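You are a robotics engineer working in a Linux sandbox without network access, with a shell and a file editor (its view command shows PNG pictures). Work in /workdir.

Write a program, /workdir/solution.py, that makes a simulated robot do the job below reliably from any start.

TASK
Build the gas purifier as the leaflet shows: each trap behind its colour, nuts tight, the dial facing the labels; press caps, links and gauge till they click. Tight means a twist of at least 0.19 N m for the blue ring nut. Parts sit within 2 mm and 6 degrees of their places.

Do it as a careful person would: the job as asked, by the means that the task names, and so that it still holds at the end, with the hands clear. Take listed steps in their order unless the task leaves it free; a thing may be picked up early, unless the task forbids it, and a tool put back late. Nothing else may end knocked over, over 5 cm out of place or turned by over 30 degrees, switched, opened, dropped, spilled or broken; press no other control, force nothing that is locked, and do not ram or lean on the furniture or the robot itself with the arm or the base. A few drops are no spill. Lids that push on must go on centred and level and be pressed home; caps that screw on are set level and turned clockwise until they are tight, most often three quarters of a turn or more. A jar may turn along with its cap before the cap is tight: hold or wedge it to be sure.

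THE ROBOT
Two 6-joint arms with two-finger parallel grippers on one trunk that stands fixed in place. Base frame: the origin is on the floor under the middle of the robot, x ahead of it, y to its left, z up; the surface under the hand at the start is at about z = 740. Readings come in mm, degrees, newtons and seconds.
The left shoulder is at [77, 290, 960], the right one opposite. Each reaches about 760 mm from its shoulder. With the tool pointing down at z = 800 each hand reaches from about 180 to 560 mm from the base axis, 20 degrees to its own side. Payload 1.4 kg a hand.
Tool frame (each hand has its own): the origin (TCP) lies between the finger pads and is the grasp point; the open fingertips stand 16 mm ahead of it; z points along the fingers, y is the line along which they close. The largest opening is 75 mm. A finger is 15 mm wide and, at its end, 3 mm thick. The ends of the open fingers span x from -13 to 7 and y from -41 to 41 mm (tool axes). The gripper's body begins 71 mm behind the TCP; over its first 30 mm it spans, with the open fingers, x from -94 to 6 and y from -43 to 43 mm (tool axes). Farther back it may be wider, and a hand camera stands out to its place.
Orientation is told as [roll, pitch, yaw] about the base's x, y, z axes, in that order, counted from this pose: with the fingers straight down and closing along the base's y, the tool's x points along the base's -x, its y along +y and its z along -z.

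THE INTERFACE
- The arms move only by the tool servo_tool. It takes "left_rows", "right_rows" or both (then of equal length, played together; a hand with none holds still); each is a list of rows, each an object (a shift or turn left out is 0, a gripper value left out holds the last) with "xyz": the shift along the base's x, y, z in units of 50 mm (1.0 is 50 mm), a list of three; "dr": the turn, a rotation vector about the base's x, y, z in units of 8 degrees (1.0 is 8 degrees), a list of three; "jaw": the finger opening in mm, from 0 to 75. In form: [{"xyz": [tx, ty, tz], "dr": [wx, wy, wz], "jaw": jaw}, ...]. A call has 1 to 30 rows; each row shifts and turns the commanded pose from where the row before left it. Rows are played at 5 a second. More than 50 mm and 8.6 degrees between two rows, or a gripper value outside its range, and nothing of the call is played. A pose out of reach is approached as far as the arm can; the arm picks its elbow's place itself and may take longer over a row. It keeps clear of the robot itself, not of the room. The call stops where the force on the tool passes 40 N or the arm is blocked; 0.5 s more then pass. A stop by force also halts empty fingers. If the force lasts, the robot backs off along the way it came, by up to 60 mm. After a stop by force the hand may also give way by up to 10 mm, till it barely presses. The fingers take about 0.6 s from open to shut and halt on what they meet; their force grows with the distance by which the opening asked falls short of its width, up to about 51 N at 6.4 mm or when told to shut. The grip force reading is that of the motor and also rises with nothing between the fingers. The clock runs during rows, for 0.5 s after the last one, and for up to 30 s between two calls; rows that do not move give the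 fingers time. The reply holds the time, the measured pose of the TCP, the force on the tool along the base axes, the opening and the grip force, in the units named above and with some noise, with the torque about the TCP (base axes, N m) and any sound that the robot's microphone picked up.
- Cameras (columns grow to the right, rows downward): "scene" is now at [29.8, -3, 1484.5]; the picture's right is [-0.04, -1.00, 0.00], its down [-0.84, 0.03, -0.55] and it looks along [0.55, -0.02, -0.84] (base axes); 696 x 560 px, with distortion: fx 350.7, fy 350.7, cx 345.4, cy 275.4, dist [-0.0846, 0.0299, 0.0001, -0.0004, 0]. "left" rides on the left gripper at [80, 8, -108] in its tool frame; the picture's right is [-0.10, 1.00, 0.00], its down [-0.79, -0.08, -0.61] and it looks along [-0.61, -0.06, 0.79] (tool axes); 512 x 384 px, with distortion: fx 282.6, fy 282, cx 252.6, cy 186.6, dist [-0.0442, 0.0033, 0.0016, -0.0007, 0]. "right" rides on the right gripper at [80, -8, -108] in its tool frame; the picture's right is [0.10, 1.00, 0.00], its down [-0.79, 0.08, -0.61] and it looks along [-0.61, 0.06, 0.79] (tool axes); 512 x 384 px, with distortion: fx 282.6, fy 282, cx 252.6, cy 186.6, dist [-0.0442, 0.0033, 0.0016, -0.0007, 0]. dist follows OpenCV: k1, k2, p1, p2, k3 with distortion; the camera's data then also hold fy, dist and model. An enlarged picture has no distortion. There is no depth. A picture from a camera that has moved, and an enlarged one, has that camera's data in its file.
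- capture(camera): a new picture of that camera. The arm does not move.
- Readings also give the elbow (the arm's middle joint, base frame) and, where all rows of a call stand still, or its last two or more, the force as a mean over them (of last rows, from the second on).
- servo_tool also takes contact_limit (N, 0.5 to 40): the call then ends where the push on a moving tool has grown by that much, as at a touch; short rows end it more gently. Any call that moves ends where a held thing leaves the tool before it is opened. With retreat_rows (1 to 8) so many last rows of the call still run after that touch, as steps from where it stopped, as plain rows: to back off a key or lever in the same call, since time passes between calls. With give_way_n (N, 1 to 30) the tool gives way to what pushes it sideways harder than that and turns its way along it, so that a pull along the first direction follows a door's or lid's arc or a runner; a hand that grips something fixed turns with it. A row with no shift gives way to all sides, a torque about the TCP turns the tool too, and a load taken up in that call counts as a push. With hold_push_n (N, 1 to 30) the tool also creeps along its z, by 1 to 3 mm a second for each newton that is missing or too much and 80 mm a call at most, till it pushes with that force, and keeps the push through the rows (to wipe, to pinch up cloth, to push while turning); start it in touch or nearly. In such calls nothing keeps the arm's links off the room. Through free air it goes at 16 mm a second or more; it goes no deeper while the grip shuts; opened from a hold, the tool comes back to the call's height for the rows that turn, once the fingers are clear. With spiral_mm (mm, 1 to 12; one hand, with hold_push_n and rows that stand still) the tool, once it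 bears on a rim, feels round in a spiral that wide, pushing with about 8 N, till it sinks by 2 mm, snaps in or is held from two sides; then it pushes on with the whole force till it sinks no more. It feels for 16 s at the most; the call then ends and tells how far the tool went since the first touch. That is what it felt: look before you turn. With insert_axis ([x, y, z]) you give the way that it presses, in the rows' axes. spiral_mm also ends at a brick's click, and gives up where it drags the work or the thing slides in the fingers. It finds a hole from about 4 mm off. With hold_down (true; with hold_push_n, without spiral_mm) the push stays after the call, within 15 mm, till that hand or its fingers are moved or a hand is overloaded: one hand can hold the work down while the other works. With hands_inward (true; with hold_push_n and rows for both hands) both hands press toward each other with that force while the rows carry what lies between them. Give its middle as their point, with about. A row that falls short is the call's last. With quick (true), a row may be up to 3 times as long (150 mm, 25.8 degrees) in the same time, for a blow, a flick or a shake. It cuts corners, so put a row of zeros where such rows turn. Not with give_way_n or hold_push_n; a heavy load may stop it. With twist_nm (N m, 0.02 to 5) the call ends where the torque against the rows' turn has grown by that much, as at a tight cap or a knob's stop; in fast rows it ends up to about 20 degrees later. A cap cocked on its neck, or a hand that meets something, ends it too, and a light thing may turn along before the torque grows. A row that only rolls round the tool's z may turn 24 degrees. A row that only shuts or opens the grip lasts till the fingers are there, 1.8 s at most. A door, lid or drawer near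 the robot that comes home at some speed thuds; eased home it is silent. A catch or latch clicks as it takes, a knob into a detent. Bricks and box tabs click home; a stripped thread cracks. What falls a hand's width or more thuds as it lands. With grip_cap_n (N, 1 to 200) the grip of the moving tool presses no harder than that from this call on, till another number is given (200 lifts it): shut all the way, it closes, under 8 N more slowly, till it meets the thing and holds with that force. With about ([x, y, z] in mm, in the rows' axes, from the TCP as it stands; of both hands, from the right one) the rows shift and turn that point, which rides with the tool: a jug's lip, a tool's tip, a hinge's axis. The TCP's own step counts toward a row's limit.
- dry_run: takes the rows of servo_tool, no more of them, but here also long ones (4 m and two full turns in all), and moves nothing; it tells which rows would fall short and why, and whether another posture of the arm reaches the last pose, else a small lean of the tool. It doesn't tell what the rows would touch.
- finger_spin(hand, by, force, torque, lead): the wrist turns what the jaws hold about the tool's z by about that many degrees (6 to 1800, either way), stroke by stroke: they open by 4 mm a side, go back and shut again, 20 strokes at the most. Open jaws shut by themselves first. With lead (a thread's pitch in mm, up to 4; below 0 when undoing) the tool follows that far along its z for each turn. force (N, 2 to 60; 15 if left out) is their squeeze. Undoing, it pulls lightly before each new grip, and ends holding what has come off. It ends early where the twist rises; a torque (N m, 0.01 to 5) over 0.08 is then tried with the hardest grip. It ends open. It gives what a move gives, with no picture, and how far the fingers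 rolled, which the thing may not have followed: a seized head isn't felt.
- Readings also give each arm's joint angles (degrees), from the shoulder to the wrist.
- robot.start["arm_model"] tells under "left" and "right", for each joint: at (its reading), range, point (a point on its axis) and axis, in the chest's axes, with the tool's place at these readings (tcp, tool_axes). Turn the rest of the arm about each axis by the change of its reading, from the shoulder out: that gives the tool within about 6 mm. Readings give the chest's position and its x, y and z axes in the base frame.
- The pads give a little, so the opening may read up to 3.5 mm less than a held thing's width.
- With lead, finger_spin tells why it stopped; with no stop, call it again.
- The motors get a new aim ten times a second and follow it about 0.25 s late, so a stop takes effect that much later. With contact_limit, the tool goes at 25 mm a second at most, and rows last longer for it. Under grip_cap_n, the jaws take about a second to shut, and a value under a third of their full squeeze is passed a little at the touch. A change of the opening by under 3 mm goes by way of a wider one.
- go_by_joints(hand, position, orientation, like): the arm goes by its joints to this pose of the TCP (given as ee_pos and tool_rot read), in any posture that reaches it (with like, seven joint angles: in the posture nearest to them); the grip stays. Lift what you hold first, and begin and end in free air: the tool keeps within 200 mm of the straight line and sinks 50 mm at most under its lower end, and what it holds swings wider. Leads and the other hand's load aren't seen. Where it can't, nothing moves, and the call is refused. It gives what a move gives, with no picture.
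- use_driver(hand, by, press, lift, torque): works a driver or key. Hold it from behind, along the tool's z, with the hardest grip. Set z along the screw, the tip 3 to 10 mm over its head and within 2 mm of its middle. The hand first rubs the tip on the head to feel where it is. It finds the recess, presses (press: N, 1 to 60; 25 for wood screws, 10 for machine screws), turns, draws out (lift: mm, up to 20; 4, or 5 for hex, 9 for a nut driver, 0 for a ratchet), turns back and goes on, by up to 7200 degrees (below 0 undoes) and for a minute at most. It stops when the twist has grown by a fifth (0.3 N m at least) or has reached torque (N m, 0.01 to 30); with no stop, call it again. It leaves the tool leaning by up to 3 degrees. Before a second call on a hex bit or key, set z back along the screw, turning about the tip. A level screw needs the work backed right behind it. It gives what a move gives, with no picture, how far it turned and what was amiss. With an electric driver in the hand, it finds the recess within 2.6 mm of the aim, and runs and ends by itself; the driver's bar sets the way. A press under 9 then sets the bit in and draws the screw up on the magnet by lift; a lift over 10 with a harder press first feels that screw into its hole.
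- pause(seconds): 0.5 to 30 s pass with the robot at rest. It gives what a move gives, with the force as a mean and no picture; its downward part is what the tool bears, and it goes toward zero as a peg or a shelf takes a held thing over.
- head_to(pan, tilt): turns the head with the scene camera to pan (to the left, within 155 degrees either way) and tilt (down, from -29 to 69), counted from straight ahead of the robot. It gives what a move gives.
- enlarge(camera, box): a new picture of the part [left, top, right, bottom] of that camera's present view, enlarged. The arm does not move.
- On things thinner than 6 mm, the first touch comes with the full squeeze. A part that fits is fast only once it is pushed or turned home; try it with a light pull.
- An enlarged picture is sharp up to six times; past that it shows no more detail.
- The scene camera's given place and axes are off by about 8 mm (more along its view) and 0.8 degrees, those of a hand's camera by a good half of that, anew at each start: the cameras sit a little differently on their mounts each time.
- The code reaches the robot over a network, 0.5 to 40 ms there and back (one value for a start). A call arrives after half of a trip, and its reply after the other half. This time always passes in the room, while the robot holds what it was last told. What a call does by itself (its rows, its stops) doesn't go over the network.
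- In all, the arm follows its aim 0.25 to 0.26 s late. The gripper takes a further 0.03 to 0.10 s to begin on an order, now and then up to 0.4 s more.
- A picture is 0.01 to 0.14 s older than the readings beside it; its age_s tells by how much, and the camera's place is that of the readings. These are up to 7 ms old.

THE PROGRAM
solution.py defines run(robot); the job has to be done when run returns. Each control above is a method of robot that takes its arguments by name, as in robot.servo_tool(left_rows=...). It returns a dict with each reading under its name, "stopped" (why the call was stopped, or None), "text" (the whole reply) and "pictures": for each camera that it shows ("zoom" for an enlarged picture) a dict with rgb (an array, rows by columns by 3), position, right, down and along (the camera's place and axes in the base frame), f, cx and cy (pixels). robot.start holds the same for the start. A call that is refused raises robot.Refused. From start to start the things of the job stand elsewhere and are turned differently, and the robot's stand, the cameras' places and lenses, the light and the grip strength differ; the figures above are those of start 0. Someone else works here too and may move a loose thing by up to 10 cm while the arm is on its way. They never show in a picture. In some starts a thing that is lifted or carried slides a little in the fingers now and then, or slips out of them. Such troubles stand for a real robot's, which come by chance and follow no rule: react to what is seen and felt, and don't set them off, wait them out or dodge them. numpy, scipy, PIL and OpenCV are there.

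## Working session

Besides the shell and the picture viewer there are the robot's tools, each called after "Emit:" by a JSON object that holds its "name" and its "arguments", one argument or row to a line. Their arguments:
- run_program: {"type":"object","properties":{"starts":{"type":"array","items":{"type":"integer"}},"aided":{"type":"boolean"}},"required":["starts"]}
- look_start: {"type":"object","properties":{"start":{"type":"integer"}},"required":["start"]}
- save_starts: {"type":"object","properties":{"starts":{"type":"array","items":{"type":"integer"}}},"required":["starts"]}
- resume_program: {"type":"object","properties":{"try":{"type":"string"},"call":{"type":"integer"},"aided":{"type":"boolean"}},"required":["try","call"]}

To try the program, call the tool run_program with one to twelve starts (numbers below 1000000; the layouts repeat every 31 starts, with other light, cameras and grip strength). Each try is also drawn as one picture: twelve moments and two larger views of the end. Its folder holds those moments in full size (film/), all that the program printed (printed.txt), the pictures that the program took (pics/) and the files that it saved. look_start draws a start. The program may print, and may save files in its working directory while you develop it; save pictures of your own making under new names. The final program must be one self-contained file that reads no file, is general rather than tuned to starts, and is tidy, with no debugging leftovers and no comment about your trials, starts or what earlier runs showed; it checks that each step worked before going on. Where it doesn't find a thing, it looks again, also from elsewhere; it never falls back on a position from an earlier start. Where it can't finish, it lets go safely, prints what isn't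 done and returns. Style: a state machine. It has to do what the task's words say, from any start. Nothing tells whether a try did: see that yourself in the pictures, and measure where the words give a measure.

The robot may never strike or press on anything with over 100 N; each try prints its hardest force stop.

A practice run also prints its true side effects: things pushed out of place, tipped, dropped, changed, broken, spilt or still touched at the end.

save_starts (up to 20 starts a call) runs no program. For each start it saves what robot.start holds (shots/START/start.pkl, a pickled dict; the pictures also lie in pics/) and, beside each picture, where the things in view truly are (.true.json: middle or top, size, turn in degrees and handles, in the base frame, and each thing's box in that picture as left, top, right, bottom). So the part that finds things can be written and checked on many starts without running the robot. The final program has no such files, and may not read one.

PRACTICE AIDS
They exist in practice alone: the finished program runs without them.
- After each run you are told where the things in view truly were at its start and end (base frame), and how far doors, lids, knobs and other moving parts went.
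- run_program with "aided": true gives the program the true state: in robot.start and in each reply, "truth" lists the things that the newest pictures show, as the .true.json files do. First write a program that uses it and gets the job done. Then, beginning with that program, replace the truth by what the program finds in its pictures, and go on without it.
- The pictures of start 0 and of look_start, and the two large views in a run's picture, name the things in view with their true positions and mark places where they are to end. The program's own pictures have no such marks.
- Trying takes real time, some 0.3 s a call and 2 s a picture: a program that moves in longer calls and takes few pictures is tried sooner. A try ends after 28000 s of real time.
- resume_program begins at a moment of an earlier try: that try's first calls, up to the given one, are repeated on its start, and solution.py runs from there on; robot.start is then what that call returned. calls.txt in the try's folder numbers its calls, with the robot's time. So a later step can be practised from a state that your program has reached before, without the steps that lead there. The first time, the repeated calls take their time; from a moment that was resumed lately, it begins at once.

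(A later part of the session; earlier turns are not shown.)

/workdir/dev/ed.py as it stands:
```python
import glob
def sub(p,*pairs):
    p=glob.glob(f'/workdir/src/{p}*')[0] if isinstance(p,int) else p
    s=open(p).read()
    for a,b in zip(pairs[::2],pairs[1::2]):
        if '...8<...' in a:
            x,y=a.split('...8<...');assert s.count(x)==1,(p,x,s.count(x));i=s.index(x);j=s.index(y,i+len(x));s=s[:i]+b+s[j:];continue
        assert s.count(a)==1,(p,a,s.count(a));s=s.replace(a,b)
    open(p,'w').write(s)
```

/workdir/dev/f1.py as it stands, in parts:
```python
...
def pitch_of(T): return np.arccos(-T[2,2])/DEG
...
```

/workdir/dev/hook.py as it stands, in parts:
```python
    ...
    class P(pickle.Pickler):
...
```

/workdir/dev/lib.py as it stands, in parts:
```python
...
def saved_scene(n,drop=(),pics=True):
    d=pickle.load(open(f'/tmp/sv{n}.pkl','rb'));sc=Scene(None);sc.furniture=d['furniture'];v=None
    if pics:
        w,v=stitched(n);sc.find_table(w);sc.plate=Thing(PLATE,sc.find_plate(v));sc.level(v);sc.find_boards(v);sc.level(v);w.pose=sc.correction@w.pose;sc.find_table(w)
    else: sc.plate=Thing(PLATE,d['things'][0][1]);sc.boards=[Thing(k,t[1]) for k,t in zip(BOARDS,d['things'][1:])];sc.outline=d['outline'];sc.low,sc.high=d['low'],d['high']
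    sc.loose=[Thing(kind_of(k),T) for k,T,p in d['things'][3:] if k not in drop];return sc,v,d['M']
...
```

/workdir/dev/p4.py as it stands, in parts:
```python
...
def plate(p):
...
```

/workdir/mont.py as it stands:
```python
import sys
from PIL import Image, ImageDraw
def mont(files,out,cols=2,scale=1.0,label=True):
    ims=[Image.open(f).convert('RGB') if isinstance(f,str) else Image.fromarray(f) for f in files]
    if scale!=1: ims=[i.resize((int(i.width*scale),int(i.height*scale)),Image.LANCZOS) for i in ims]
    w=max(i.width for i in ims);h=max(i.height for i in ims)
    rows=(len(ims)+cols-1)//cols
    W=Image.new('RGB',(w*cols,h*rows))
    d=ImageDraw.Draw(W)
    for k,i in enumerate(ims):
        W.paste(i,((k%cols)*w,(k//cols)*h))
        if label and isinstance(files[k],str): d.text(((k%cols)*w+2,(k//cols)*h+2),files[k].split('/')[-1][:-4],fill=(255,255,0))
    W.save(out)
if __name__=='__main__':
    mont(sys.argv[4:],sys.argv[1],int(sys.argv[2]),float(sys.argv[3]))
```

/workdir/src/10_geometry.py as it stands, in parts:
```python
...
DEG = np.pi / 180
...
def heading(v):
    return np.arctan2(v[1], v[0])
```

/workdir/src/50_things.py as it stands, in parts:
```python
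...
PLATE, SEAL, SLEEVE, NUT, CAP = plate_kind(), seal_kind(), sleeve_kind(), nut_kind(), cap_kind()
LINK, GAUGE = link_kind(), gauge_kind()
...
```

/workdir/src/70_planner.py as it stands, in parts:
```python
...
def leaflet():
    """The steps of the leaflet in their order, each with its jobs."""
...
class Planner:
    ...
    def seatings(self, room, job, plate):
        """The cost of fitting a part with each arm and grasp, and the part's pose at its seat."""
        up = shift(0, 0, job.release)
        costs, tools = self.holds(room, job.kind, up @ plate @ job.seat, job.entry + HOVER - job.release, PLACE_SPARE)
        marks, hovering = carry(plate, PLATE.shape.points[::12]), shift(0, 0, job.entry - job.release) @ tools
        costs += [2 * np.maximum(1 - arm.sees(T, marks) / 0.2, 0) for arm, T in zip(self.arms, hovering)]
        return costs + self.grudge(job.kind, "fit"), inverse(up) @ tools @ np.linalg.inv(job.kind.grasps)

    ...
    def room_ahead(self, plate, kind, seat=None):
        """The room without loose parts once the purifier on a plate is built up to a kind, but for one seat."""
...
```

```bash
cd /workdir/dev; cat > f5.py <<'E'
from lib import *
from f1 import arms,pitch_of
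for n in [int(a) for a in sys.argv[1:]] or (0,2,5,7,9,10,11,17,22,25,27,28):
    sc,_,_=saved_scene(n,pics=False);pl=Planner(sc,arms);P=sc.plate.pose;o=f'{n} {P[:2,3].round()} {heading(P[:,0])/DEG:.0f}:'
    for job in sum(leaflet(),[]):
        if job.kind in(SLEEVE,CAP,LINK,GAUGE):
            c,g=pl.seatings(pl.room_ahead(P,job.kind,job.seat),job,P);a,k=np.unravel_index(c.argmin(),c.shape);o+=f' {job.kind.name[0]}{"LR"[a]}{pitch_of(g[a,k]@job.kind.grasps[k]):.0f}:{c.min():.1f}'
    print(o)
E
python3 f5.py
```

```text
0 [525. -17.] -89: sL31:1.3 sR38:2.6 sR31:1.3 cL24:0.9 cR31:1.1 cR24:0.8 lR20:0.7 lR20:0.7 gL31:0.8
2 [462.  70.] -178: sL38:2.3 sL16:0.8 sL8:0.6 cL24:1.2 cL16:0.6 cL8:0.5 lL20:0.6 lL20:0.6 gL38:1.4
5 [477.  31.] -42: sL8:0.7 sL24:1.0 sR38:3.2 cL8:0.5 cL16:0.6 cR31:1.8 lL20:0.6 lR20:0.8 gL0:0.5
7 [388.   5.] 16: sR8:0.6 sL8:0.7 sL16:0.8 cR0:0.5 cR8:0.5 cL8:0.6 lR20:0.6 lR20:0.6 gL0:0.2
9 [423.  50.] -177: sL28:1.9 sL16:0.8 sL8:0.6 cL24:0.9 cL8:0.5 cL0:0.5 lL20:0.6 lL20:0.7 gL31:1.0
10 [484. -62.] 90: sR8:0.7 sR16:0.8 sL16:0.9 cR8:0.5 cR8:0.5 cL16:0.6 lR8:1.5 lL62:3.8 gR8:0.2
11 [408. -37.] 165: sR16:0.8 sR8:0.6 sR8:0.6 cR16:0.6 cR8:0.5 cR0:0.5 lL25:0.8 lL20:0.6 gR17:1.2
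17 [550. -49.] -85: sL38:1.6 sR38:3.2 sR31:1.7 cL31:1.1 cR31:1.1 cR31:1.1 lR20:0.7 lR20:0.7 gR31:0.9
22 [424.  25.] 179: sR38:2.1 sR16:0.8 sL8:0.6 cL24:0.9 cR8:0.6 cR8:0.5 lL20:0.6 lL20:0.7 gL31:1.0
25 [492. -79.] 18: sR8:0.6 sR24:1.0 sR48:3.2 cR0:0.5 cR16:0.6 cR31:1.2 lR20:0.6 lR25:0.8 gR0:0.4
27 [590. -21.] -88: sL44:2.2 sR44:4.0 sR38:2.2 cL38:1.4 cL44:2.0 cR38:1.4 lL25:0.9 lR20:0.7 gL31:0.8
28 [455. -47.] -145: sR31:2.5 sR16:0.8 sR8:0.6 cR31:1.1 cR8:0.6 cR0:0.5 lL20:0.7 lR20:0.6 gL31:0.8
```

```bash
cd /workdir; cat > /tmp/e4.py <<'E'
from ed import sub
sub(70,'''                worst = max(worst, self.seatings(room, job, plate)[0].min())
''','''                worst = max(worst, (1.6 if job.clicks else 1) * self.seatings(room, job, plate)[0].min())
''')
E
PYTHONPATH=dev python3 /tmp/e4.py; cd dev; python3 f2.py 10 3 21 24 29 18
```

```text
10 h6.1: Acap Acap Alink Acap DRAGr [-60.  30.   0.] h3.5 15s
3 hinf: Acap DRAGl [-90.   0.   0.] h3.4 16s
21 hinf: Aorange trap Alink Anut DRAGl [-60.  -0.   0.] h3.5 14s
24 hinf: Alink DRAGr [ -0.   -60.     0.26] h4.0 sleL49>49(14) nutL49>48(14) capR49>48(11) gauR46>46~ 17s
29 hinf: DRAGl [-60. -60.   0.] h3.6 linR24>37_ linR20>20(3) 21s
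18 h3.6: Alink Agauge DRAGr [-60.  30.   0.] h3.6 sleR74>74~ capR48>28_ URAKEcapR58>135~ capL24>24(3) linR18>5_ linR25>25(4) 17s
```

```bash
cd /workdir; ./mk 'STOP=lambda b:b.setbacks>6'; df -h /workdir | tail -1; du -sh runs
```

```text
/dev/vda        252G  6.1G   76G   8% /
4.5G	runs
```

Emit:
{"name": "run_program", "arguments": {
  "starts": [93,95,96,99,103,108,109,111,113,116,117,119],
  "aided": true
}}

```text
start 93: the program ran to its end; ended at 2072 s after 1945 calls; force stops 0; side effects: none; picture: runs/039_start93/film.png
truly, at the start (base frame, mm): purifier plate middle [530.0, -13.0, 763.0], turned -90.0 degrees; seal disc middle [453.0, 381.0, 757.0], turned -90.0 degrees; orange moisture trap middle [533.0, 229.0, 793.0], turned -90.0 degrees; clear guard sleeve middle [547.0, 471.0, 785.0], turned -13.0 degrees; seal disc middle [453.0, 305.0, 757.0], turned -90.0 degrees; green oxygen trap middle [533.0, 381.0, 793.0], turned -90.0 degrees; clear guard sleeve middle [354.0, 370.0, 785.0], turned 8.0 degrees; seal disc middle [453.0, 229.0, 757.0], turned -90.0 degrees; black hydrocarbon trap middle [533.0, 305.0, 793.0], turned -90.0 degrees; clear guard sleeve middle [359.0, 59.0, 785.0], turned 18.0 degrees; blue ring nut middle [457.0, -229.0, 757.0], turned -90.0 degrees; sleeve cap middle [349.0, -22.0, 747.0], turned -5.0 degrees; blue ring nut middle [457.0, -305.0, 757.0], turned -90.0 degrees; sleeve cap middle [703.0, -288.0, 747.0], turned 160.0 degrees; blue ring nut middle [457.0, -381.0, 757.0], turned -90.0 degrees; sleeve cap middle [417.0, -458.0, 747.0], turned -105.0 degrees
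truly, at the end (base frame, mm): purifier plate middle [530.0, -13.0, 763.0], turned -90.0 degrees; seal disc middle [556.0, -98.0, 770.0], turned -176.0 degrees; orange moisture trap middle [555.0, 70.0, 818.0], turned -110.0 degrees; clear guard sleeve middle [555.0, -98.0, 823.0], turned -99.0 degrees; seal disc middle [556.0, -14.0, 770.0], turned -120.0 degrees; green oxygen trap middle [555.0, -14.0, 818.0], turned -130.0 degrees; clear guard sleeve middle [555.0, 71.0, 823.0], turned -31.0 degrees; seal disc middle [556.0, 71.0, 770.0], turned -107.0 degrees; black hydrocarbon trap middle [556.0, -98.0, 818.0], turned -151.0 degrees; clear guard sleeve middle [555.0, -14.0, 823.0], turned 31.0 degrees; blue ring nut middle [555.0, 71.0, 776.0], turned -83.0 degrees; sleeve cap middle [555.0, 71.0, 866.0], turned 15.0 degrees; blue ring nut middle [556.0, -13.0, 776.0], turned -49.0 degrees; sleeve cap middle [555.0, -98.0, 866.0], turned -180.0 degrees; blue ring nut middle [556.0, -97.0, 776.0], turned -60.0 degrees; sleeve cap middle [555.0, -14.0, 866.0], turned -55.0 degrees
Not done: link, gauge. Last trouble: .

start 95: the program ran to its end; ended at 1826 s after 1690 calls; force stops 0; side effects: none; picture: runs/039_start95/film.png
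truly, at the start (base frame, mm): purifier plate middle [451.0, 69.0, 763.0], turned -177.0 degrees; seal disc middle [403.0, 431.0, 757.0], turned -90.0 degrees; orange moisture trap middle [483.0, 279.0, 793.0], turned -90.0 degrees; clear guard sleeve middle [279.0, 359.0, 759.0], turned -96.0 degrees; seal disc middle [403.0, 355.0, 757.0], turned -90.0 degrees; green oxygen trap middle [483.0, 431.0, 793.0], turned -90.0 degrees; clear guard sleeve middle [563.0, 355.0, 793.0], turned -90.0 degrees; seal disc middle [403.0, 279.0, 757.0], turned -90.0 degrees; black hydrocarbon trap middle [478.0, 341.0, 793.0], turned 151.0 degrees; clear guard sleeve middle [306.0, 203.0, 785.0], turned 150.0 degrees; blue ring nut middle [409.0, -152.0, 757.0], turned -50.0 degrees; sleeve cap middle [512.0, -96.0, 747.0], turned -59.0 degrees; blue ring nut middle [407.0, -255.0, 757.0], turned -90.0 degrees; sleeve cap middle [670.0, -298.0, 747.0], turned -60.0 degrees; blue ring nut middle [407.0, -331.0, 757.0], turned -90.0 degrees; sleeve cap middle [571.0, -385.0, 751.0], turned -101.0 degrees
truly, at the end (base frame, mm): purifier plate middle [451.0, 68.0, 763.0], turned -177.0 degrees; seal disc middle [452.0, 42.0, 770.0], turned 97.0 degrees; orange moisture trap middle [536.0, 46.0, 818.0], turned -127.0 degrees; clear guard sleeve middle [368.0, 38.0, 823.0], turned 31.0 degrees; seal disc middle [536.0, 45.0, 770.0], turned -132.0 degrees; green oxygen trap middle [452.0, 42.0, 818.0], turned -146.0 degrees; clear guard sleeve middle [451.0, 42.0, 823.0], turned -137.0 degrees; seal disc middle [368.0, 38.0, 770.0], turned -46.0 degrees; black hydrocarbon trap middle [368.0, 38.0, 818.0], turned 104.0 degrees; clear guard sleeve middle [536.0, 45.0, 823.0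], turned -58.0 degrees; blue ring nut middle [536.0, 46.0, 776.0], turned -28.0 degrees; sleeve cap middle [451.0, 42.0, 866.0], turned -37.0 degrees; blue ring nut middle [452.0, 42.0, 776.0], turned -88.0 degrees; sleeve cap middle [368.0, 38.0, 866.0], turned -17.0 degrees; blue ring nut middle [368.0, 38.0, 776.0], turned 53.0 degrees; sleeve cap middle [536.0, 45.0, 866.0], turned -7.0 degrees
The purifier is built.

start 96: the program ran to its end; ended at 2154 s after 2027 calls; force stops 0; side effects: none; picture: runs/039_start96/film.png
truly, at the start (base frame, mm): purifier plate middle [553.0, 71.0, 763.0], turned 3.0 degrees; seal disc middle [453.0, 481.0, 757.0], turned -90.0 degrees; orange moisture trap middle [533.0, 329.0, 793.0], turned -90.0 degrees; clear guard sleeve middle [525.0, 255.0, 785.0], turned -173.0 degrees; seal disc middle [453.0, 405.0, 757.0], turned -90.0 degrees; green oxygen trap middle [533.0, 481.0, 793.0], turned -90.0 degrees; clear guard sleeve middle [362.0, 373.0, 785.0], turned -158.0 degrees; seal disc middle [453.0, 329.0, 757.0], turned -90.0 degrees; black hydrocarbon trap middle [529.0, 387.0, 793.0], turned 127.0 degrees; clear guard sleeve middle [465.0, 261.0, 785.0], turned -88.0 degrees; blue ring nut middle [457.0, -129.0, 757.0], turned -90.0 degrees; sleeve cap middle [343.0, 71.0, 747.0], turned 105.0 degrees; blue ring nut middle [457.0, -205.0, 757.0], turned -90.0 degrees; sleeve cap middle [701.0, -294.0, 747.0], turned -36.0 degrees; blue ring nut middle [457.0, -281.0, 757.0], turned -90.0 degrees; sleeve cap middle [533.0, -58.0, 747.0], turned -45.0 degrees
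truly, at the end (base frame, mm): purifier plate middle [503.0, 76.0, 763.0], turned 7.0 degrees; seal disc middle [583.0, 112.0, 770.0], turned -128.0 degrees; orange moisture trap middle [416.0, 91.0, 818.0], turned -77.0 degrees; clear guard sleeve middle [416.0, 91.0, 823.0], turned 163.0 degrees; seal disc middle [500.0, 101.0, 770.0], turned 176.0 degrees; green oxygen trap middle [500.0, 101.0, 818.0], turned -63.0 degrees; clear guard sleeve middle [582.0, 112.0, 823.0], turned -130.0 degrees; black hydrocarbon trap middle [583.0, 112.0, 818.0], turned 43.0 degrees; clear guard sleeve middle [499.0, 101.0, 823.0], turned -103.0 degrees; blue ring nut middle [583.0, 112.0, 776.0], turned -64.0 degrees; sleeve cap middle [499.0, 101.0, 866.0], turned 122.0 degrees; blue ring nut middle [500.0, 101.0, 776.0], turned -59.0 degrees; sleeve cap middle [416.0, 91.0, 866.0], turned -147.0 degrees; blue ring nut middle [417.0, 91.0, 776.0], turned -44.0 degrees; sleeve cap middle [582.0, 112.0, 866.0], turned -38.0 degrees; copper link middle [549.0, 51.0, 783.0], turned 8.0 degrees
The purifier is built.

start 99: the program ran to its end; ended at 1443 s after 1380 calls; force stops 0; side effects: none; picture: runs/039_start99/film.png
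truly, at the start (base frame, mm): purifier plate middle [510.0, 100.0, 763.0], turned -90.0 degrees; seal disc middle [403.0, 481.0, 757.0], turned -90.0 degrees; orange moisture trap middle [483.0, 329.0, 793.0], turned -90.0 degrees; clear guard sleeve middle [318.0, 519.0, 785.0], turned 130.0 degrees; seal disc middle [403.0, 405.0, 757.0], turned -90.0 degrees; green oxygen trap middle [455.0, 586.0, 756.0], turned 21.0 degrees; clear guard sleeve middle [389.0, 563.0, 785.0], turned -163.0 degrees; seal disc middle [403.0, 329.0, 757.0], turned -90.0 degrees; black hydrocarbon trap middle [483.0, 405.0, 793.0], turned -90.0 degrees; clear guard sleeve middle [371.0, 215.0, 785.0], turned 54.0 degrees; blue ring nut middle [407.0, -129.0, 757.0], turned -90.0 degrees; sleeve cap middle [313.0, 91.0, 747.0], turned -1.0 degrees; blue ring nut middle [407.0, -205.0, 757.0], turned -90.0 degrees; sleeve cap middle [643.0, -212.0, 747.0], turned 179.0 degrees; blue ring nut middle [407.0, -281.0, 757.0], turned -90.0 degrees; sleeve cap middle [446.0, -355.0, 747.0], turned 155.0 degrees
truly, at the end (base frame, mm): purifier plate middle [509.0, 99.0, 763.0], turned -90.0 degrees; seal disc middle [536.0, 183.0, 770.0], turned -114.0 degrees; orange moisture trap middle [535.0, 183.0, 818.0], turned -99.0 degrees; clear guard sleeve middle [535.0, 183.0, 823.0], turned 82.0 degrees; seal disc middle [535.0, 99.0, 770.0], turned 99.0 degrees; green oxygen trap middle [535.0, 99.0, 818.0], turned -166.0 degrees; clear guard sleeve middle [535.0, 99.0, 823.0], turned 135.0 degrees; black hydrocarbon trap middle [535.0, 15.0, 818.0], turned -130.0 degrees; clear guard sleeve middle [534.0, 15.0, 823.0], turned 25.0 degrees; blue ring nut middle [536.0, 183.0, 776.0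], turned -31.0 degrees; sleeve cap middle [535.0, 183.0, 866.0], turned 78.0 degrees; blue ring nut middle [535.0, 99.0, 776.0], turned -50.0 degrees; sleeve cap middle [534.0, 15.0, 866.0], turned -161.0 degrees; blue ring nut middle [535.0, 15.0, 776.0], turned -62.0 degrees; sleeve cap middle [535.0, 99.0, 866.0], turned -105.0 degrees; copper link middle [619.0, -138.0, 749.0], turned -146.0 degrees

start 103: the program ran to its end; ended at 1905 s after 1828 calls; force stops 0; side effects: none; picture: runs/039_start103/film.png
truly, at the start (base frame, mm): purifier plate middle [490.0, -59.0, 763.0], turned 90.0 degrees; seal disc middle [403.0, 331.0, 757.0], turned -90.0 degrees; orange moisture trap middle [483.0, 179.0, 793.0], turned -90.0 degrees; clear guard sleeve middle [341.0, 412.0, 785.0], turned 12.0 degrees; seal disc middle [403.0, 255.0, 757.0], turned -90.0 degrees; green oxygen trap middle [484.0, 409.0, 785.0], turned -118.0 degrees; clear guard sleeve middle [563.0, 255.0, 793.0], turned -90.0 degrees; seal disc middle [403.0, 179.0, 757.0], turned -90.0 degrees; black hydrocarbon trap middle [483.0, 255.0, 793.0], turned -90.0 degrees; clear guard sleeve middle [621.0, -27.0, 785.0], turned -157.0 degrees; blue ring nut middle [387.0, -281.0, 757.0], turned -99.0 degrees; sleeve cap middle [355.0, 22.0, 747.0], turned -79.0 degrees; blue ring nut middle [407.0, -355.0, 757.0], turned -90.0 degrees; sleeve cap middle [318.0, -108.0, 747.0], turned 141.0 degrees; blue ring nut middle [407.0, -431.0, 757.0], turned -90.0 degrees; sleeve cap middle [605.0, -196.0, 747.0], turned 140.0 degrees
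truly, at the end (base frame, mm): purifier plate middle [467.0, -39.0, 763.0], turned 88.0 degrees; seal disc middle [445.0, 46.0, 770.0], turned -123.0 degrees; orange moisture trap middle [437.0, -123.0, 818.0], turned -116.0 degrees; clear guard sleeve middle [441.0, -39.0, 823.0], turned -52.0 degrees; seal disc middle [438.0, -123.0, 770.0], turned -132.0 degrees; green oxygen trap middle [441.0, -39.0, 818.0], turned -171.0 degrees; clear guard sleeve middle [444.0, 46.0, 823.0], turned -112.0 degrees; seal disc middle [441.0, -39.0, 770.0], turned 67.0 degrees; black hydrocarbon trap middle [445.0, 45.0, 818.0], turned -93.0 degrees; clear guard sleeve middle [437.0, -123.0, 823.0], turned 139.0 degrees; blue ring nut middle [445.0, 46.0, 776.0], turned -22.0 degrees; sleeve cap middle [444.0, 46.0, 866.0], turned -62.0 degrees; blue ring nut middle [437.0, -122.0, 776.0], turned -44.0 degrees; sleeve cap middle [441.0, -39.0, 866.0], turned 137.0 degrees; blue ring nut middle [441.0, -38.0, 776.0], turned -73.0 degrees; sleeve cap middle [437.0, -123.0, 866.0], turned 158.0 degrees
The purifier is built.

start 108: the program ran to its end; ended at 1707 s after 1601 calls; force stops 0; side effects: none; picture: runs/039_start108/film.png
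truly, at the start (base frame, mm): purifier plate middle [460.0, 0.0, 763.0], turned -90.0 degrees; seal disc middle [353.0, 381.0, 757.0], turned -90.0 degrees; orange moisture trap middle [360.0, 143.0, 756.0], turned -5.0 degrees; clear guard sleeve middle [254.0, 359.0, 785.0], turned -117.0 degrees; seal disc middle [353.0, 305.0, 757.0], turned -90.0 degrees; green oxygen trap middle [433.0, 381.0, 793.0], turned -90.0 degrees; clear guard sleeve middle [228.0, 228.0, 759.0], turned -100.0 degrees; seal disc middle [353.0, 229.0, 757.0], turned -90.0 degrees; black hydrocarbon trap middle [433.0, 305.0, 793.0], turned -90.0 degrees; clear guard sleeve middle [320.0, 52.0, 785.0], turned 111.0 degrees; blue ring nut middle [333.0, -198.0, 757.0], turned 97.0 degrees; sleeve cap middle [452.0, -303.0, 755.0], turned -74.0 degrees; blue ring nut middle [335.0, -299.0, 757.0], turned -91.0 degrees; sleeve cap middle [543.0, -281.0, 751.0], turned -47.0 degrees; blue ring nut middle [334.0, -375.0, 757.0], turned -91.0 degrees; sleeve cap middle [301.0, -459.0, 747.0], turned 10.0 degrees
truly, at the end (base frame, mm): purifier plate middle [458.0, -1.0, 763.0], turned -91.0 degrees; seal disc middle [486.0, 82.0, 770.0], turned 133.0 degrees; orange moisture trap middle [485.0, 82.0, 818.0], turned -147.0 degrees; clear guard sleeve middle [483.0, -3.0, 823.0], turned 93.0 degrees; seal disc middle [482.0, -86.0, 770.0], turned -148.0 degrees; green oxygen trap middle [483.0, -2.0, 818.0], turned -140.0 degrees; clear guard sleeve middle [484.0, 83.0, 823.0], turned 90.0 degrees; seal disc middle [483.0, -2.0, 770.0], turned -84.0 degrees; black hydrocarbon trap middle [482.0, -86.0, 818.0], turned -131.0 degrees; clear guard sleeve middle [482.0, -86.0, 823.0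], turned 90.0 degrees; blue ring nut middle [482.0, -86.0, 776.0], turned 17.0 degrees; sleeve cap middle [484.0, 83.0, 866.0], turned -4.0 degrees; blue ring nut middle [484.0, -2.0, 776.0], turned -41.0 degrees; sleeve cap middle [483.0, -3.0, 866.0], turned -44.0 degrees; blue ring nut middle [485.0, 82.0, 776.0], turned 19.0 degrees; sleeve cap middle [482.0, -86.0, 866.0], turned 81.0 degrees
The purifier is built.

start 109: the program ran to its end; ended at 1701 s after 1596 calls; force stops 0; side effects: none; picture: runs/039_start109/film.png
truly, at the start (base frame, mm): purifier plate middle [544.0, 30.0, 763.0], turned -87.0 degrees; seal disc middle [453.0, 431.0, 757.0], turned -90.0 degrees; orange moisture trap middle [511.0, 184.0, 772.0], turned 172.0 degrees; clear guard sleeve middle [359.0, 405.0, 785.0], turned 25.0 degrees; seal disc middle [453.0, 355.0, 757.0], turned -90.0 degrees; green oxygen trap middle [533.0, 431.0, 793.0], turned -90.0 degrees; clear guard sleeve middle [351.0, 226.0, 785.0], turned -33.0 degrees; seal disc middle [453.0, 279.0, 757.0], turned -90.0 degrees; black hydrocarbon trap middle [533.0, 355.0, 793.0], turned -90.0 degrees; clear guard sleeve middle [376.0, 151.0, 785.0], turned -129.0 degrees; blue ring nut middle [457.0, -179.0, 757.0], turned -90.0 degrees; sleeve cap middle [407.0, 78.0, 747.0], turned -24.0 degrees; blue ring nut middle [457.0, -255.0, 757.0], turned -90.0 degrees; sleeve cap middle [676.0, -367.0, 747.0], turned -56.0 degrees; blue ring nut middle [457.0, -331.0, 757.0], turned -90.0 degrees; sleeve cap middle [576.0, -417.0, 747.0], turned -65.0 degrees
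truly, at the end (base frame, mm): purifier plate middle [544.0, 30.0, 763.0], turned -87.0 degrees; seal disc middle [566.0, 115.0, 770.0], turned -95.0 degrees; orange moisture trap middle [565.0, 115.0, 818.0], turned -134.0 degrees; clear guard sleeve middle [569.0, 31.0, 823.0], turned -8.0 degrees; seal disc middle [570.0, 31.0, 770.0], turned -133.0 degrees; green oxygen trap middle [570.0, 31.0, 818.0], turned -126.0 degrees; clear guard sleeve middle [565.0, 115.0, 823.0], turned -30.0 degrees; seal disc middle [574.0, -53.0, 770.0], turned -140.0 degrees; black hydrocarbon trap middle [574.0, -53.0, 818.0], turned -137.0 degrees; clear guard sleeve middle [573.0, -53.0, 823.0], turned -165.0 degrees; blue ring nut middle [574.0, -53.0, 776.0], turned -117.0 degrees; sleeve cap middle [569.0, 31.0, 866.0], turned -20.0 degrees; blue ring nut middle [570.0, 31.0, 776.0], turned -136.0 degrees; sleeve cap middle [565.0, 115.0, 866.0], turned 18.0 degrees; blue ring nut middle [566.0, 115.0, 776.0], turned -27.0 degrees; sleeve cap middle [573.0, -53.0, 866.0], turned -31.0 degrees
The purifier is built.

start 111: the program ran to its end; ended at 2116 s after 2044 calls; force stops 0; side effects: none; picture: runs/039_start111/film.png
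truly, at the start (base frame, mm): purifier plate middle [593.0, -9.0, 763.0], turned -87.0 degrees; seal disc middle [503.0, 381.0, 757.0], turned -90.0 degrees; orange moisture trap middle [583.0, 229.0, 793.0], turned -90.0 degrees; clear guard sleeve middle [450.0, 465.0, 785.0], turned -150.0 degrees; seal disc middle [503.0, 305.0, 757.0], turned -90.0 degrees; green oxygen trap middle [566.0, 465.0, 785.0], turned 96.0 degrees; clear guard sleeve middle [417.0, 345.0, 785.0], turned -178.0 degrees; seal disc middle [503.0, 229.0, 757.0], turned -90.0 degrees; black hydrocarbon trap middle [583.0, 305.0, 793.0], turned -90.0 degrees; clear guard sleeve middle [750.0, -37.0, 785.0], turned 159.0 degrees; blue ring nut middle [496.0, -220.0, 757.0], turned -90.0 degrees; sleeve cap middle [566.0, -458.0, 747.0], turned -84.0 degrees; blue ring nut middle [496.0, -296.0, 757.0], turned -90.0 degrees; sleeve cap middle [701.0, -292.0, 752.0], turned -102.0 degrees; blue ring nut middle [495.0, -372.0, 757.0], turned -90.0 degrees; sleeve cap middle [758.0, -459.0, 747.0], turned -13.0 degrees
truly, at the end (base frame, mm): purifier plate middle [541.0, -8.0, 763.0], turned -88.0 degrees; seal disc middle [570.0, -92.0, 770.0], turned -144.0 degrees; orange moisture trap middle [564.0, 76.0, 818.0], turned -108.0 degrees; clear guard sleeve middle [570.0, -92.0, 823.0], turned 133.0 degrees; green oxygen trap middle [567.0, -8.0, 818.0], turned 8.0 degrees; clear guard sleeve middle [567.0, -8.0, 823.0], turned 145.0 degrees; seal disc middle [564.0, 76.0, 770.0], turned -104.0 degrees; black hydrocarbon trap middle [570.0, -92.0, 818.0], turned -148.0 degrees; clear guard sleeve middle [564.0, 76.0, 823.0], turned 167.0 degrees; blue ring nut middle [570.0, -91.0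, 776.0], turned -128.0 degrees; sleeve cap middle [570.0, -92.0, 866.0], turned -42.0 degrees; blue ring nut middle [567.0, -8.0, 776.0], turned -48.0 degrees; sleeve cap middle [567.0, -8.0, 866.0], turned -55.0 degrees; blue ring nut middle [564.0, 76.0, 776.0], turned -58.0 degrees; sleeve cap middle [564.0, 76.0, 866.0], turned 44.0 degrees; copper link middle [513.0, -51.0, 783.0], turned -88.0 degrees

start 113: the program ran to its end; ended at 1710 s after 1601 calls; force stops 0; side effects: none; picture: runs/039_start113/film.png
truly, at the start (base frame, mm): purifier plate middle [524.0, -59.0, 763.0], turned -88.0 degrees; seal disc middle [403.0, 331.0, 757.0], turned -90.0 degrees; orange moisture trap middle [483.0, 160.0, 793.0], turned -21.0 degrees; clear guard sleeve middle [299.0, 294.0, 785.0], turned -31.0 degrees; seal disc middle [403.0, 255.0, 757.0], turned -90.0 degrees; green oxygen trap middle [483.0, 331.0, 793.0], turned -90.0 degrees; clear guard sleeve middle [311.0, 71.0, 785.0], turned 156.0 degrees; seal disc middle [403.0, 179.0, 757.0], turned -90.0 degrees; black hydrocarbon trap middle [483.0, 255.0, 793.0], turned -90.0 degrees; clear guard sleeve middle [402.0, -67.0, 785.0], turned -50.0 degrees; blue ring nut middle [407.0, -279.0, 757.0], turned -90.0 degrees; sleeve cap middle [446.0, -529.0, 747.0], turned -49.0 degrees; blue ring nut middle [407.0, -355.0, 757.0], turned -90.0 degrees; sleeve cap middle [483.0, -457.0, 755.0], turned -79.0 degrees; blue ring nut middle [407.0, -431.0, 757.0], turned -90.0 degrees; sleeve cap middle [570.0, -276.0, 757.0], turned 13.0 degrees
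truly, at the end (base frame, mm): purifier plate middle [524.0, -59.0, 763.0], turned -88.0 degrees; seal disc middle [548.0, 25.0, 770.0], turned -105.0 degrees; orange moisture trap middle [547.0, 26.0, 818.0], turned -31.0 degrees; clear guard sleeve middle [547.0, 26.0, 823.0], turned 21.0 degrees; seal disc middle [550.0, -59.0, 770.0], turned 104.0 degrees; green oxygen trap middle [550.0, -59.0, 818.0], turned -151.0 degrees; clear guard sleeve middle [549.0, -59.0, 823.0], turned 126.0 degrees; seal disc middle [552.0, -143.0, 770.0], turned -140.0 degrees; black hydrocarbon trap middle [552.0, -143.0, 818.0], turned -149.0 degrees; clear guard sleeve middle [552.0, -143.0, 823.0], turned -67.0 degrees; blue ring nut middle [552.0, -143.0, 776.0], turned -130.0 degrees; sleeve cap middle [549.0, -59.0, 866.0], turned -8.0 degrees; blue ring nut middle [550.0, -59.0, 776.0], turned 11.0 degrees; sleeve cap middle [552.0, -143.0, 866.0], turned -39.0 degrees; blue ring nut middle [547.0, 25.0, 776.0], turned -89.0 degrees; sleeve cap middle [547.0, 26.0, 866.0], turned -36.0 degrees
The purifier is built.

start 116: the program ran to its end; ended at 1821 s after 1725 calls; force stops 0; side effects: none; picture: runs/039_start116/film.png
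truly, at the start (base frame, mm): purifier plate middle [560.0, -50.0, 763.0], turned -90.0 degrees; seal disc middle [453.0, 331.0, 757.0], turned -90.0 degrees; orange moisture trap middle [515.0, 178.0, 793.0], turned -74.0 degrees; clear guard sleeve middle [343.0, 338.0, 759.0], turned 95.0 degrees; seal disc middle [453.0, 255.0, 757.0], turned -90.0 degrees; green oxygen trap middle [513.0, 412.0, 785.0], turned 65.0 degrees; clear guard sleeve middle [688.0, 19.0, 785.0], turned 122.0 degrees; seal disc middle [453.0, 179.0, 757.0], turned -90.0 degrees; black hydrocarbon trap middle [533.0, 309.0, 793.0], turned 127.0 degrees; clear guard sleeve middle [415.0, 15.0, 785.0], turned 137.0 degrees; blue ring nut middle [457.0, -279.0, 757.0], turned -90.0 degrees; sleeve cap middle [487.0, -515.0, 747.0], turned -156.0 degrees; blue ring nut middle [457.0, -355.0, 757.0], turned -90.0 degrees; sleeve cap middle [665.0, -338.0, 751.0], turned 123.0 degrees; blue ring nut middle [457.0, -431.0, 757.0], turned -90.0 degrees; sleeve cap middle [425.0, -59.0, 747.0], turned -62.0 degrees
truly, at the end (base frame, mm): purifier plate middle [558.0, -51.0, 763.0], turned -91.0 degrees; orange moisture trap middle [585.0, 32.0, 818.0], turned -95.0 degrees; clear guard sleeve middle [583.0, -52.0, 823.0], turned 79.0 degrees; seal disc middle [583.0, -136.0, 770.0], turned 104.0 degrees; green oxygen trap middle [583.0, -51.0, 818.0], turned 14.0 degrees; clear guard sleeve middle [584.0, 33.0, 823.0], turned 138.0 degrees; seal disc middle [585.0, 32.0, 770.0], turned -121.0 degrees; black hydrocarbon trap middle [582.0, -136.0, 818.0], turned 66.0 degrees; clear guard sleeve middle [582.0, -136.0, 823.0], turned 119.0 degrees; blue ring nut middle [582.0, -135.0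, 776.0], turned -31.0 degrees; sleeve cap middle [583.0, -52.0, 866.0], turned -117.0 degrees; blue ring nut middle [584.0, -51.0, 776.0], turned -81.0 degrees; sleeve cap middle [582.0, -136.0, 866.0], turned 144.0 degrees; blue ring nut middle [585.0, 33.0, 776.0], turned 10.0 degrees; sleeve cap middle [584.0, 33.0, 866.0], turned -42.0 degrees; copper link middle [528.0, -8.0, 783.0], turned 89.0 degrees
The purifier is built.

start 117: the program ran to its end; ended at 2073 s after 1901 calls; force stops 0; side effects: none; picture: runs/039_start117/film.png
truly, at the start (base frame, mm): purifier plate middle [540.0, 69.0, 763.0], turned -171.0 degrees; seal disc middle [503.0, 431.0, 757.0], turned -90.0 degrees; orange moisture trap middle [583.0, 279.0, 793.0], turned -90.0 degrees; clear guard sleeve middle [557.0, 207.0, 785.0], turned 6.0 degrees; seal disc middle [503.0, 355.0, 757.0], turned -90.0 degrees; green oxygen trap middle [583.0, 492.0, 785.0], turned 78.0 degrees; clear guard sleeve middle [413.0, 324.0, 785.0], turned -9.0 degrees; seal disc middle [503.0, 279.0, 757.0], turned -90.0 degrees; black hydrocarbon trap middle [572.0, 350.0, 793.0], turned 16.0 degrees; clear guard sleeve middle [494.0, 210.0, 785.0], turned 171.0 degrees; blue ring nut middle [507.0, -179.0, 757.0], turned -90.0 degrees; sleeve cap middle [625.0, -355.0, 754.0], turned -83.0 degrees; blue ring nut middle [507.0, -255.0, 757.0], turned -90.0 degrees; sleeve cap middle [569.0, -428.0, 747.0], turned 67.0 degrees; blue ring nut middle [507.0, -331.0, 757.0], turned -90.0 degrees; sleeve cap middle [436.0, -266.0, 751.0], turned -72.0 degrees
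truly, at the end (base frame, mm): purifier plate middle [536.0, 22.0, 763.0], turned -159.0 degrees; seal disc middle [624.0, 27.0, 770.0], turned -136.0 degrees; orange moisture trap middle [624.0, 27.0, 818.0], turned 180.0 degrees; clear guard sleeve middle [545.0, -3.0, 823.0], turned -25.0 degrees; seal disc middle [545.0, -3.0, 770.0], turned -104.0 degrees; green oxygen trap middle [545.0, -3.0, 818.0], turned 39.0 degrees; clear guard sleeve middle [466.0, -33.0, 823.0], turned 29.0 degrees; black hydrocarbon trap middle [467.0, -33.0, 818.0], turned -31.0 degrees; clear guard sleeve middle [624.0, 27.0, 823.0], turned 153.0 degrees; blue ring nut middle [624.0, 27.0, 776.0], turned -118.0 degrees; sleeve cap middle [624.0, 27.0, 866.0], turned -41.0 degrees; blue ring nut middle [545.0, -3.0, 776.0], turned -99.0 degrees; sleeve cap middle [545.0, -3.0, 866.0], turned 109.0 degrees; blue ring nut middle [467.0, -32.0, 776.0], turned -59.0 degrees; sleeve cap middle [466.0, -33.0, 866.0], turned -41.0 degrees; copper link middle [565.0, 64.0, 783.0], turned -159.0 degrees
The purifier is built.

start 119: the program ran to its end; ended at 1953 s after 1831 calls; force stops 0; side effects: none; picture: runs/039_start119/film.png
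truly, at the start (base frame, mm): purifier plate middle [570.0, 39.0, 763.0], turned -90.0 degrees; seal disc middle [453.0, 431.0, 757.0], turned -90.0 degrees; orange moisture trap middle [533.0, 279.0, 793.0], turned -90.0 degrees; clear guard sleeve middle [613.0, 431.0, 793.0], turned -90.0 degrees; seal disc middle [453.0, 355.0, 757.0], turned -90.0 degrees; green oxygen trap middle [545.0, 443.0, 793.0], turned 75.0 degrees; clear guard sleeve middle [340.0, 374.0, 759.0], turned 79.0 degrees; seal disc middle [453.0, 279.0, 757.0], turned -90.0 degrees; black hydrocarbon trap middle [533.0, 355.0, 793.0], turned -90.0 degrees; clear guard sleeve middle [613.0, 279.0, 793.0], turned -90.0 degrees; blue ring nut middle [457.0, -179.0, 757.0], turned -90.0 degrees; sleeve cap middle [492.0, -426.0, 747.0], turned -103.0 degrees; blue ring nut middle [457.0, -255.0, 757.0], turned -90.0 degrees; sleeve cap middle [374.0, -90.0, 747.0], turned 116.0 degrees; blue ring nut middle [457.0, -331.0, 757.0], turned -90.0 degrees; sleeve cap middle [580.0, -425.0, 747.0], turned 17.0 degrees
truly, at the end (base frame, mm): purifier plate middle [562.0, 36.0, 763.0], turned -93.0 degrees; seal disc middle [588.0, 35.0, 770.0], turned -138.0 degrees; orange moisture trap middle [592.0, 119.0, 818.0], turned -112.0 degrees; clear guard sleeve middle [587.0, 35.0, 823.0], turned -133.0 degrees; seal disc middle [592.0, 119.0, 770.0], turned -127.0 degrees; green oxygen trap middle [588.0, 35.0, 818.0], turned 23.0 degrees; clear guard sleeve middle [591.0, 119.0, 823.0], turned 62.0 degrees; seal disc middle [583.0, -49.0, 770.0], turned -157.0 degrees; black hydrocarbon trap middle [584.0, -49.0, 818.0], turned 135.0 degrees; clear guard sleeve middle [583.0, -49.0, 823.0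], turned 154.0 degrees; blue ring nut middle [592.0, 119.0, 776.0], turned -61.0 degrees; sleeve cap middle [583.0, -49.0, 866.0], turned -55.0 degrees; blue ring nut middle [584.0, -49.0, 776.0], turned -112.0 degrees; sleeve cap middle [591.0, 119.0, 866.0], turned 144.0 degrees; blue ring nut middle [588.0, 35.0, 776.0], turned -102.0 degrees; sleeve cap middle [587.0, 35.0, 866.0], turned 66.0 degrees
The purifier is built.
```

```bash
cd /workdir; ./S 039 14 | cut -c1-170; grep -h "^END" runs/039*/log.txt | tr '\n' ' '
```

```text
== 039_start103 10 The purifier is built. moves 35 dabs 1 2 4 1 1 8 1 1 1 1 1 1 0 0 0 1 0 0 
  c804 nut right : APPROACH the nut is not where it was gap72.0
  c1524 link left : CARRY the link sits badly in the fingers gap5.6
== 039_start108 15 The purifier is built. moves 30 dabs 4 2 2 2 1 1 1 1 1 1 1 1 1 1 0 1 0 0 
  c263 orange trap : GRASP the fingers missed the orange trap gap32.6
== 039_start109 16 The purifier is built. moves 29 dabs 2 3 2 1 1 1 1 1 1 1 1 1 0 3 1 0 1 1 
  c1470 link right : RELEASE a pose is out of reach gap19.2
  c1577 gauge left : RELEASE a pose is out of reach gap51.4
== 039_start111 18  moves 42 dabs 1 3 2 1 1 1 1 1 1 1 1 1 2 0 1 1 
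  c131 socket right : SLIDE  4 (right hand): the arm was blocked; the commanded pose is n gap42.8
  c1784 link left : SET_DOWN the link does not get to its place gap38.2
  c1805 link left : SET_DOWN the link does not get down to the table gap38.2
  c1844 link left : SET_DOWN the link does not get down to the table gap38.2
  c1883 link left : SET_DOWN the link does not get down to the table gap38.2
  c1922 link left : SET_DOWN the link does not get down to the table gap38.2
  c1961 link left : SET_DOWN the link does not get down to the table gap38.2
  c2030 link right : GRASP  2 (right hand): the held thing left the tool; the commanded gap38.4
== 039_start113 20 The purifier is built. moves 30 dabs 3 2 4 1 1 1 1 1 1 1 1 1 1 1 0 0 0 0 
  c110 seal left : CARRY  12 (left hand): the held thing left the tool; the commanded gap0.3
  c188 seal left : CARRY the seal sits badly in the fingers gap34.3
  c1517 gauge right : CARRY  4 (right hand): the held thing left the tool; the commanded gap0.0
== 039_start116 23 The purifier is built. moves 34 dabs 1 3 1 1 1 1 1 2 1 1 1 1 1 0 0 0 0 3 
  c97 seal right : GRASP the fingers missed the seal gap10.4
  c154 seal right : GRASP  2 (right hand): the held thing left the tool; the commanded gap19.6
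  c212 seal right : GRASP the fingers missed the seal gap0.0
  c313 seal left : GRASP the fingers missed the seal gap0.0
  c337 seal left : GRASP  2 (left hand): the held thing left the tool; the commanded p gap0.0
== 039_start117 24 The purifier is built. moves 34 dabs 1 1 4 1 1 1 1 1 1 1 1 1 1 1 1 1 0 0 0 0 
  c384 sleeve left : CARRY  7 (left hand): the held thing left the tool; the commanded p gap0.0
  c1596 link left : PRESS the link does not click gap4.9
  c1604 link left :  ! heard: pop
  c1639 link right : APPROACH the link is not where it was gap22.1
  c1668 link right : SET_DOWN the straight way is out of reach gap28.7
  c1834 gauge left :  ! heard: pop
  c1838 gauge left : CHECK the gauge has popped out gap51.9
  c1873 gauge left :  ! heard: pop
== 039_start119 26 The purifier is built. moves 31 dabs 3 1 2 1 1 1 1 1 1 1 1 2 1 2 2 1 1 1 
  c623 nut right : TIGHTEN the fingers missed the nut gap32.7
  c1547 cap left : RELEASE a pose is out of reach gap54.3
== 039_start93 0 Not done: link, gauge. Last trouble: . moves 38 dabs 1 2 3 1 1 1 1 1 1 1 1 1 0 1 0 0 
== 039_start95 2 The purifier is built. moves 28 dabs 2 4 1 1 1 1 1 1 1 1 1 1 1 0 0 0 0 1 0 
  c1638 gauge left :  ! heard: pop
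  c1642 gauge left : CHECK the gauge has popped out gap51.4
  c1662 gauge left :  ! heard: pop
== 039_start96 3 The purifier is built. moves 31 dabs 1 3 1 1 1 20 20 1 1 1 1 1 1 1 0 1 1 1 1 0 
  c316 orange trap : INSERT the orange trap does not go in gap28.8
  c394 orange trap : INSERT the orange trap does not go in gap28.8
  c1118 nut left :  ! heard: thud
  c1118 nut left : CARRY  9 (left hand): the held thing left the tool; the commanded p gap0.1
  c1822 cap left : APPROACH the cap is not where it was gap59.2
== 039_start99 6  moves 21 dabs 1 1 2 1 1 1 1 1 1 1 1 1 1 0 0 5 
  c1305 link left : RELEASE a pose is out of reach gap18.1
  c1324 link left : CHOOSE no hand can get at the link gap31.1
  c1332 link left : CHOOSE no hand can get at the link gap31.1
  c1340 link left : CHOOSE no hand can get at the link gap31.1
  c1348 link left : CHOOSE no hand can get at the link gap31.1
  c1356 link left : CHOOSE no hand can get at the link gap31.1
  c1364 link left : CHOOSE no hand can get at the link gap31.1
  c1372 link left : CHOOSE no hand can get at the link gap31.1
END cpu 100.91 MB 226 END cpu 93.30 MB 236 END cpu 110.63 MB 217 END cpu 101.77 MB 205 END cpu 75.66 MB 230 END cpu 83.00 MB 205 END cpu 105.76 MB 192 END cpu 95.04 MB 208 END cpu 116.49 MB 206 END cpu 83.64 MB 213 END cpu 81.07 MB 202 END cpu 66.51 MB 213 
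```

```bash
cd /workdir; W=135 ./R 039_start93 1400 1720 2 | cut -c1-135 | sed 's/ true.*//' | grep -v "^ gap\|^SET_DOWN" | tail -52
```

```text
 see_load #188 0.68/216 [0.9 0.2 -0.3][-0.2 1.1 0.4] 
 miss [-1.6 -0.3 5.2][0 0.4 0.2] #189 0.65/225 F [-0.2 0 -0.2] 
 miss [0.9 -0.6 -1.5][0.1 0.2 -0] #190 0.61/224 F [-0.2 -0.7 2.1] 
MOVE link right cost10.4 g17 [381 -1 746] p41>54 table [460 -240 748] 
 reconsider [380.9 -0.7 746.4]/95(0.35) [380.4 -0.7 746.3]/95(0.34) #193
 #194 approach 0.51/243 [0.7 -0.4 -1.1][-0.1 -0 -0.3]
 see_load #195 0.00/0 [-0 0 0][0 0 0] 
 miss [-3.2 -1 2.4][0 1.2 -0.2] #196 0.00/0 F [-2.1 0.2 -0.5] 
 miss [-0.9 -0.6 -0.7][-0.2 1.1 -0] #197 0.00/0 F [-1.8 -0.3 0.2] 
 plate 0.64 -link(0.04) +link[481 -241 755]/102(0.39) #202
MOVE link right cost16.0 g21 [481 -241 755] p8>15 table [394 -14 748] 
 reconsider [480.7 -240.7 755]/102(0.39) [480.6 -240.6 755]/102(0.41) #204
 #205 approach 0.57/236 [0.6 0.2 -0.8][-0.1 -1.4 0.5]
 see_load #206 0.67/215 [-0.1 0.2 -0][-0.4 0.6 0.2] 
 miss [-2 0.7 6.2][-0.4 0.1 0.5] #207 0.64/215 F [-0.6 -0.7 0.5] 
 miss [1.1 -1.6 -0.3][-0.3 -0 0] #208 0.62/214 F [0.7 -0.3 3.5] 
MOVE link right cost10.4 g17 [381 -2 746] p41>54 table [460 -240 748] 
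 reconsider [381.3 -1.7 746.4]/95(0.34) [380.8 -1.3 746.4]/95(0.34) #211
 #212 approach 0.51/243 [0.7 -0.6 -1][-0 -0.1 -0.3]
 see_load #213 0.00/0 [0 0 0][0 0 0] 
 miss [-3.9 -1.7 2.5][-0 1.3 0] #214 0.00/0 F [-0.1 0.3 -0.5] 
 miss [-1.5 -0.7 -0][-0.4 1.2 0] #215 0.00/0 F [-0.8 0.4 0.4] 
 plate 0.64 -link(0.04) +link[481 -239 755]/102(0.40) #219
MOVE link right cost16.0 g21 [481 -239 755] p8>15 table [394 -14 748] 
 reconsider [480.8 -239.3 755]/102(0.40) [481 -239.3 754.8]/103(0.42) #221
 #222 approach 0.58/236 [0.3 0.2 -0.7][-0.7 -1.9 0.4]
 see_load #223 0.67/217 [-0.1 0.2 -0.3][-0.1 0.6 -0.2] 
 miss [-2 -0.1 6.3][-0.4 0.2 0.3] #224 0.65/216 F [-0.4 0.5 1.2] 
 miss [0.7 -1.7 -0.3][-0.3 0.2 0.1] #225 0.64/215 F [-0.8 0.2 2.1] 
MOVE link right cost10.4 g17 [380 -2 746] p41>54 table [460 -240 748] 
 reconsider [380.5 -1.7 746.4]/95(0.35) [380.2 -1.4 746.4]/95(0.35) #228
 #229 approach 0.50/243 [0.6 -0.6 -0.6][-0.1 -0 -0.4]
 see_load #230 0.00/0 [0 -0 0][0 0 0] 
 miss [-4.6 -1.1 2.1][-0.2 1.4 -0.1] #231 0.00/0 F [-0.3 0.1 0.1] 
 miss [-1.4 0.3 -0.2][-0 1.1 -0.1] #232 0.00/0 F [0 0.2 0.5] 
 plate 0.65 -link(0.03) +link[481 -240 755]/102(0.41) #238
MOVE link right cost16.0 g21 [481 -240 755] p8>15 table [394 -14 748] 
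 reconsider [480.7 -240.2 755]/102(0.41) [480.7 -240.2 755]/102(0.41) #240
 #241 approach 0.57/236 [0.6 0.2 -1][0 -1.3 0.4]
 see_load #242 0.67/217 [-0.1 0.2 -0.1][-0.3 0.5 -0.1] 
 miss [-1.9 0.4 5.8][-0.2 0.1 0.2] #243 0.65/217 F [-0.8 -0.7 -0.7] 
 miss [1.5 -1.2 -0.2][-0.3 0.1 -0] #244 0.64/217 F [-0.5 0.2 3.1] 
MOVE link right cost10.4 g17 [382 -1 746] p41>54 table [460 -240 748] 
 reconsider [381.7 -1.2 746.4]/95(0.33) [381.1 -0.7 746.4]/95(0.34) #247
 #248 approach 0.51/243 [0.7 -0.5 -0.8][-0.1 -0 -0.5]
 see_load #249 0.00/0 [-0 -0 0][0 0 0] 
 miss [-4.6 -0.7 1.7][-0.3 1.3 -0] #250 0.00/0 F [0.6 0.3 0.7] 
 miss [0.3 0.1 0.2][0 0.7 0] #251 0.00/0 F [-0.4 -0.5 0.6] 
 plate 0.65 -link(0.03) +link[481 -240 755]/102(0.39) #252
MOVE link right cost16.0 g21 [481 -240 755] p8>15 table [394 -14 748] 
 reconsider [481.5 -239.9 755.1]/102(0.39) [481.4 -239.9 755.1]/102(0.39) #254
 #255 approach 0.58/236 [0.6 0.1 -0.9][-0.2 -1.6 0.4]
```

```bash
cd /workdir; W=135 ./R 039_start93 1240 1410 9 | cut -c1-135 | sed 's/ true.*//' | grep -v "^ gap" | sed -n '/MOVE link/,$p' | head -40; ./V 039_start93 3 420 194 195 0.5,0.3,0.9,0.9 202
```

```text
MOVE link right cost3.5 g87 [358 -298 760] p25>25 seat [495 31 762] 
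 #179 approach 0.68/182 [0.3 0.4 -1.9][0.1 -0.2 -0]
 see_load #180 0.63/111 [0.4 -0.1 -2.4][3 -1.5 -0.8] 
INSERT c1390
 miss [-2.9 -0.7 13.5][-0.2 0.3 0.2] #181 0.65/106 F [-0.5 -0.1 -0.2] 
 ! heard: snap
 #183 check 0.72/147 [-0.1 0 0.6][0 0 -0.1]
```

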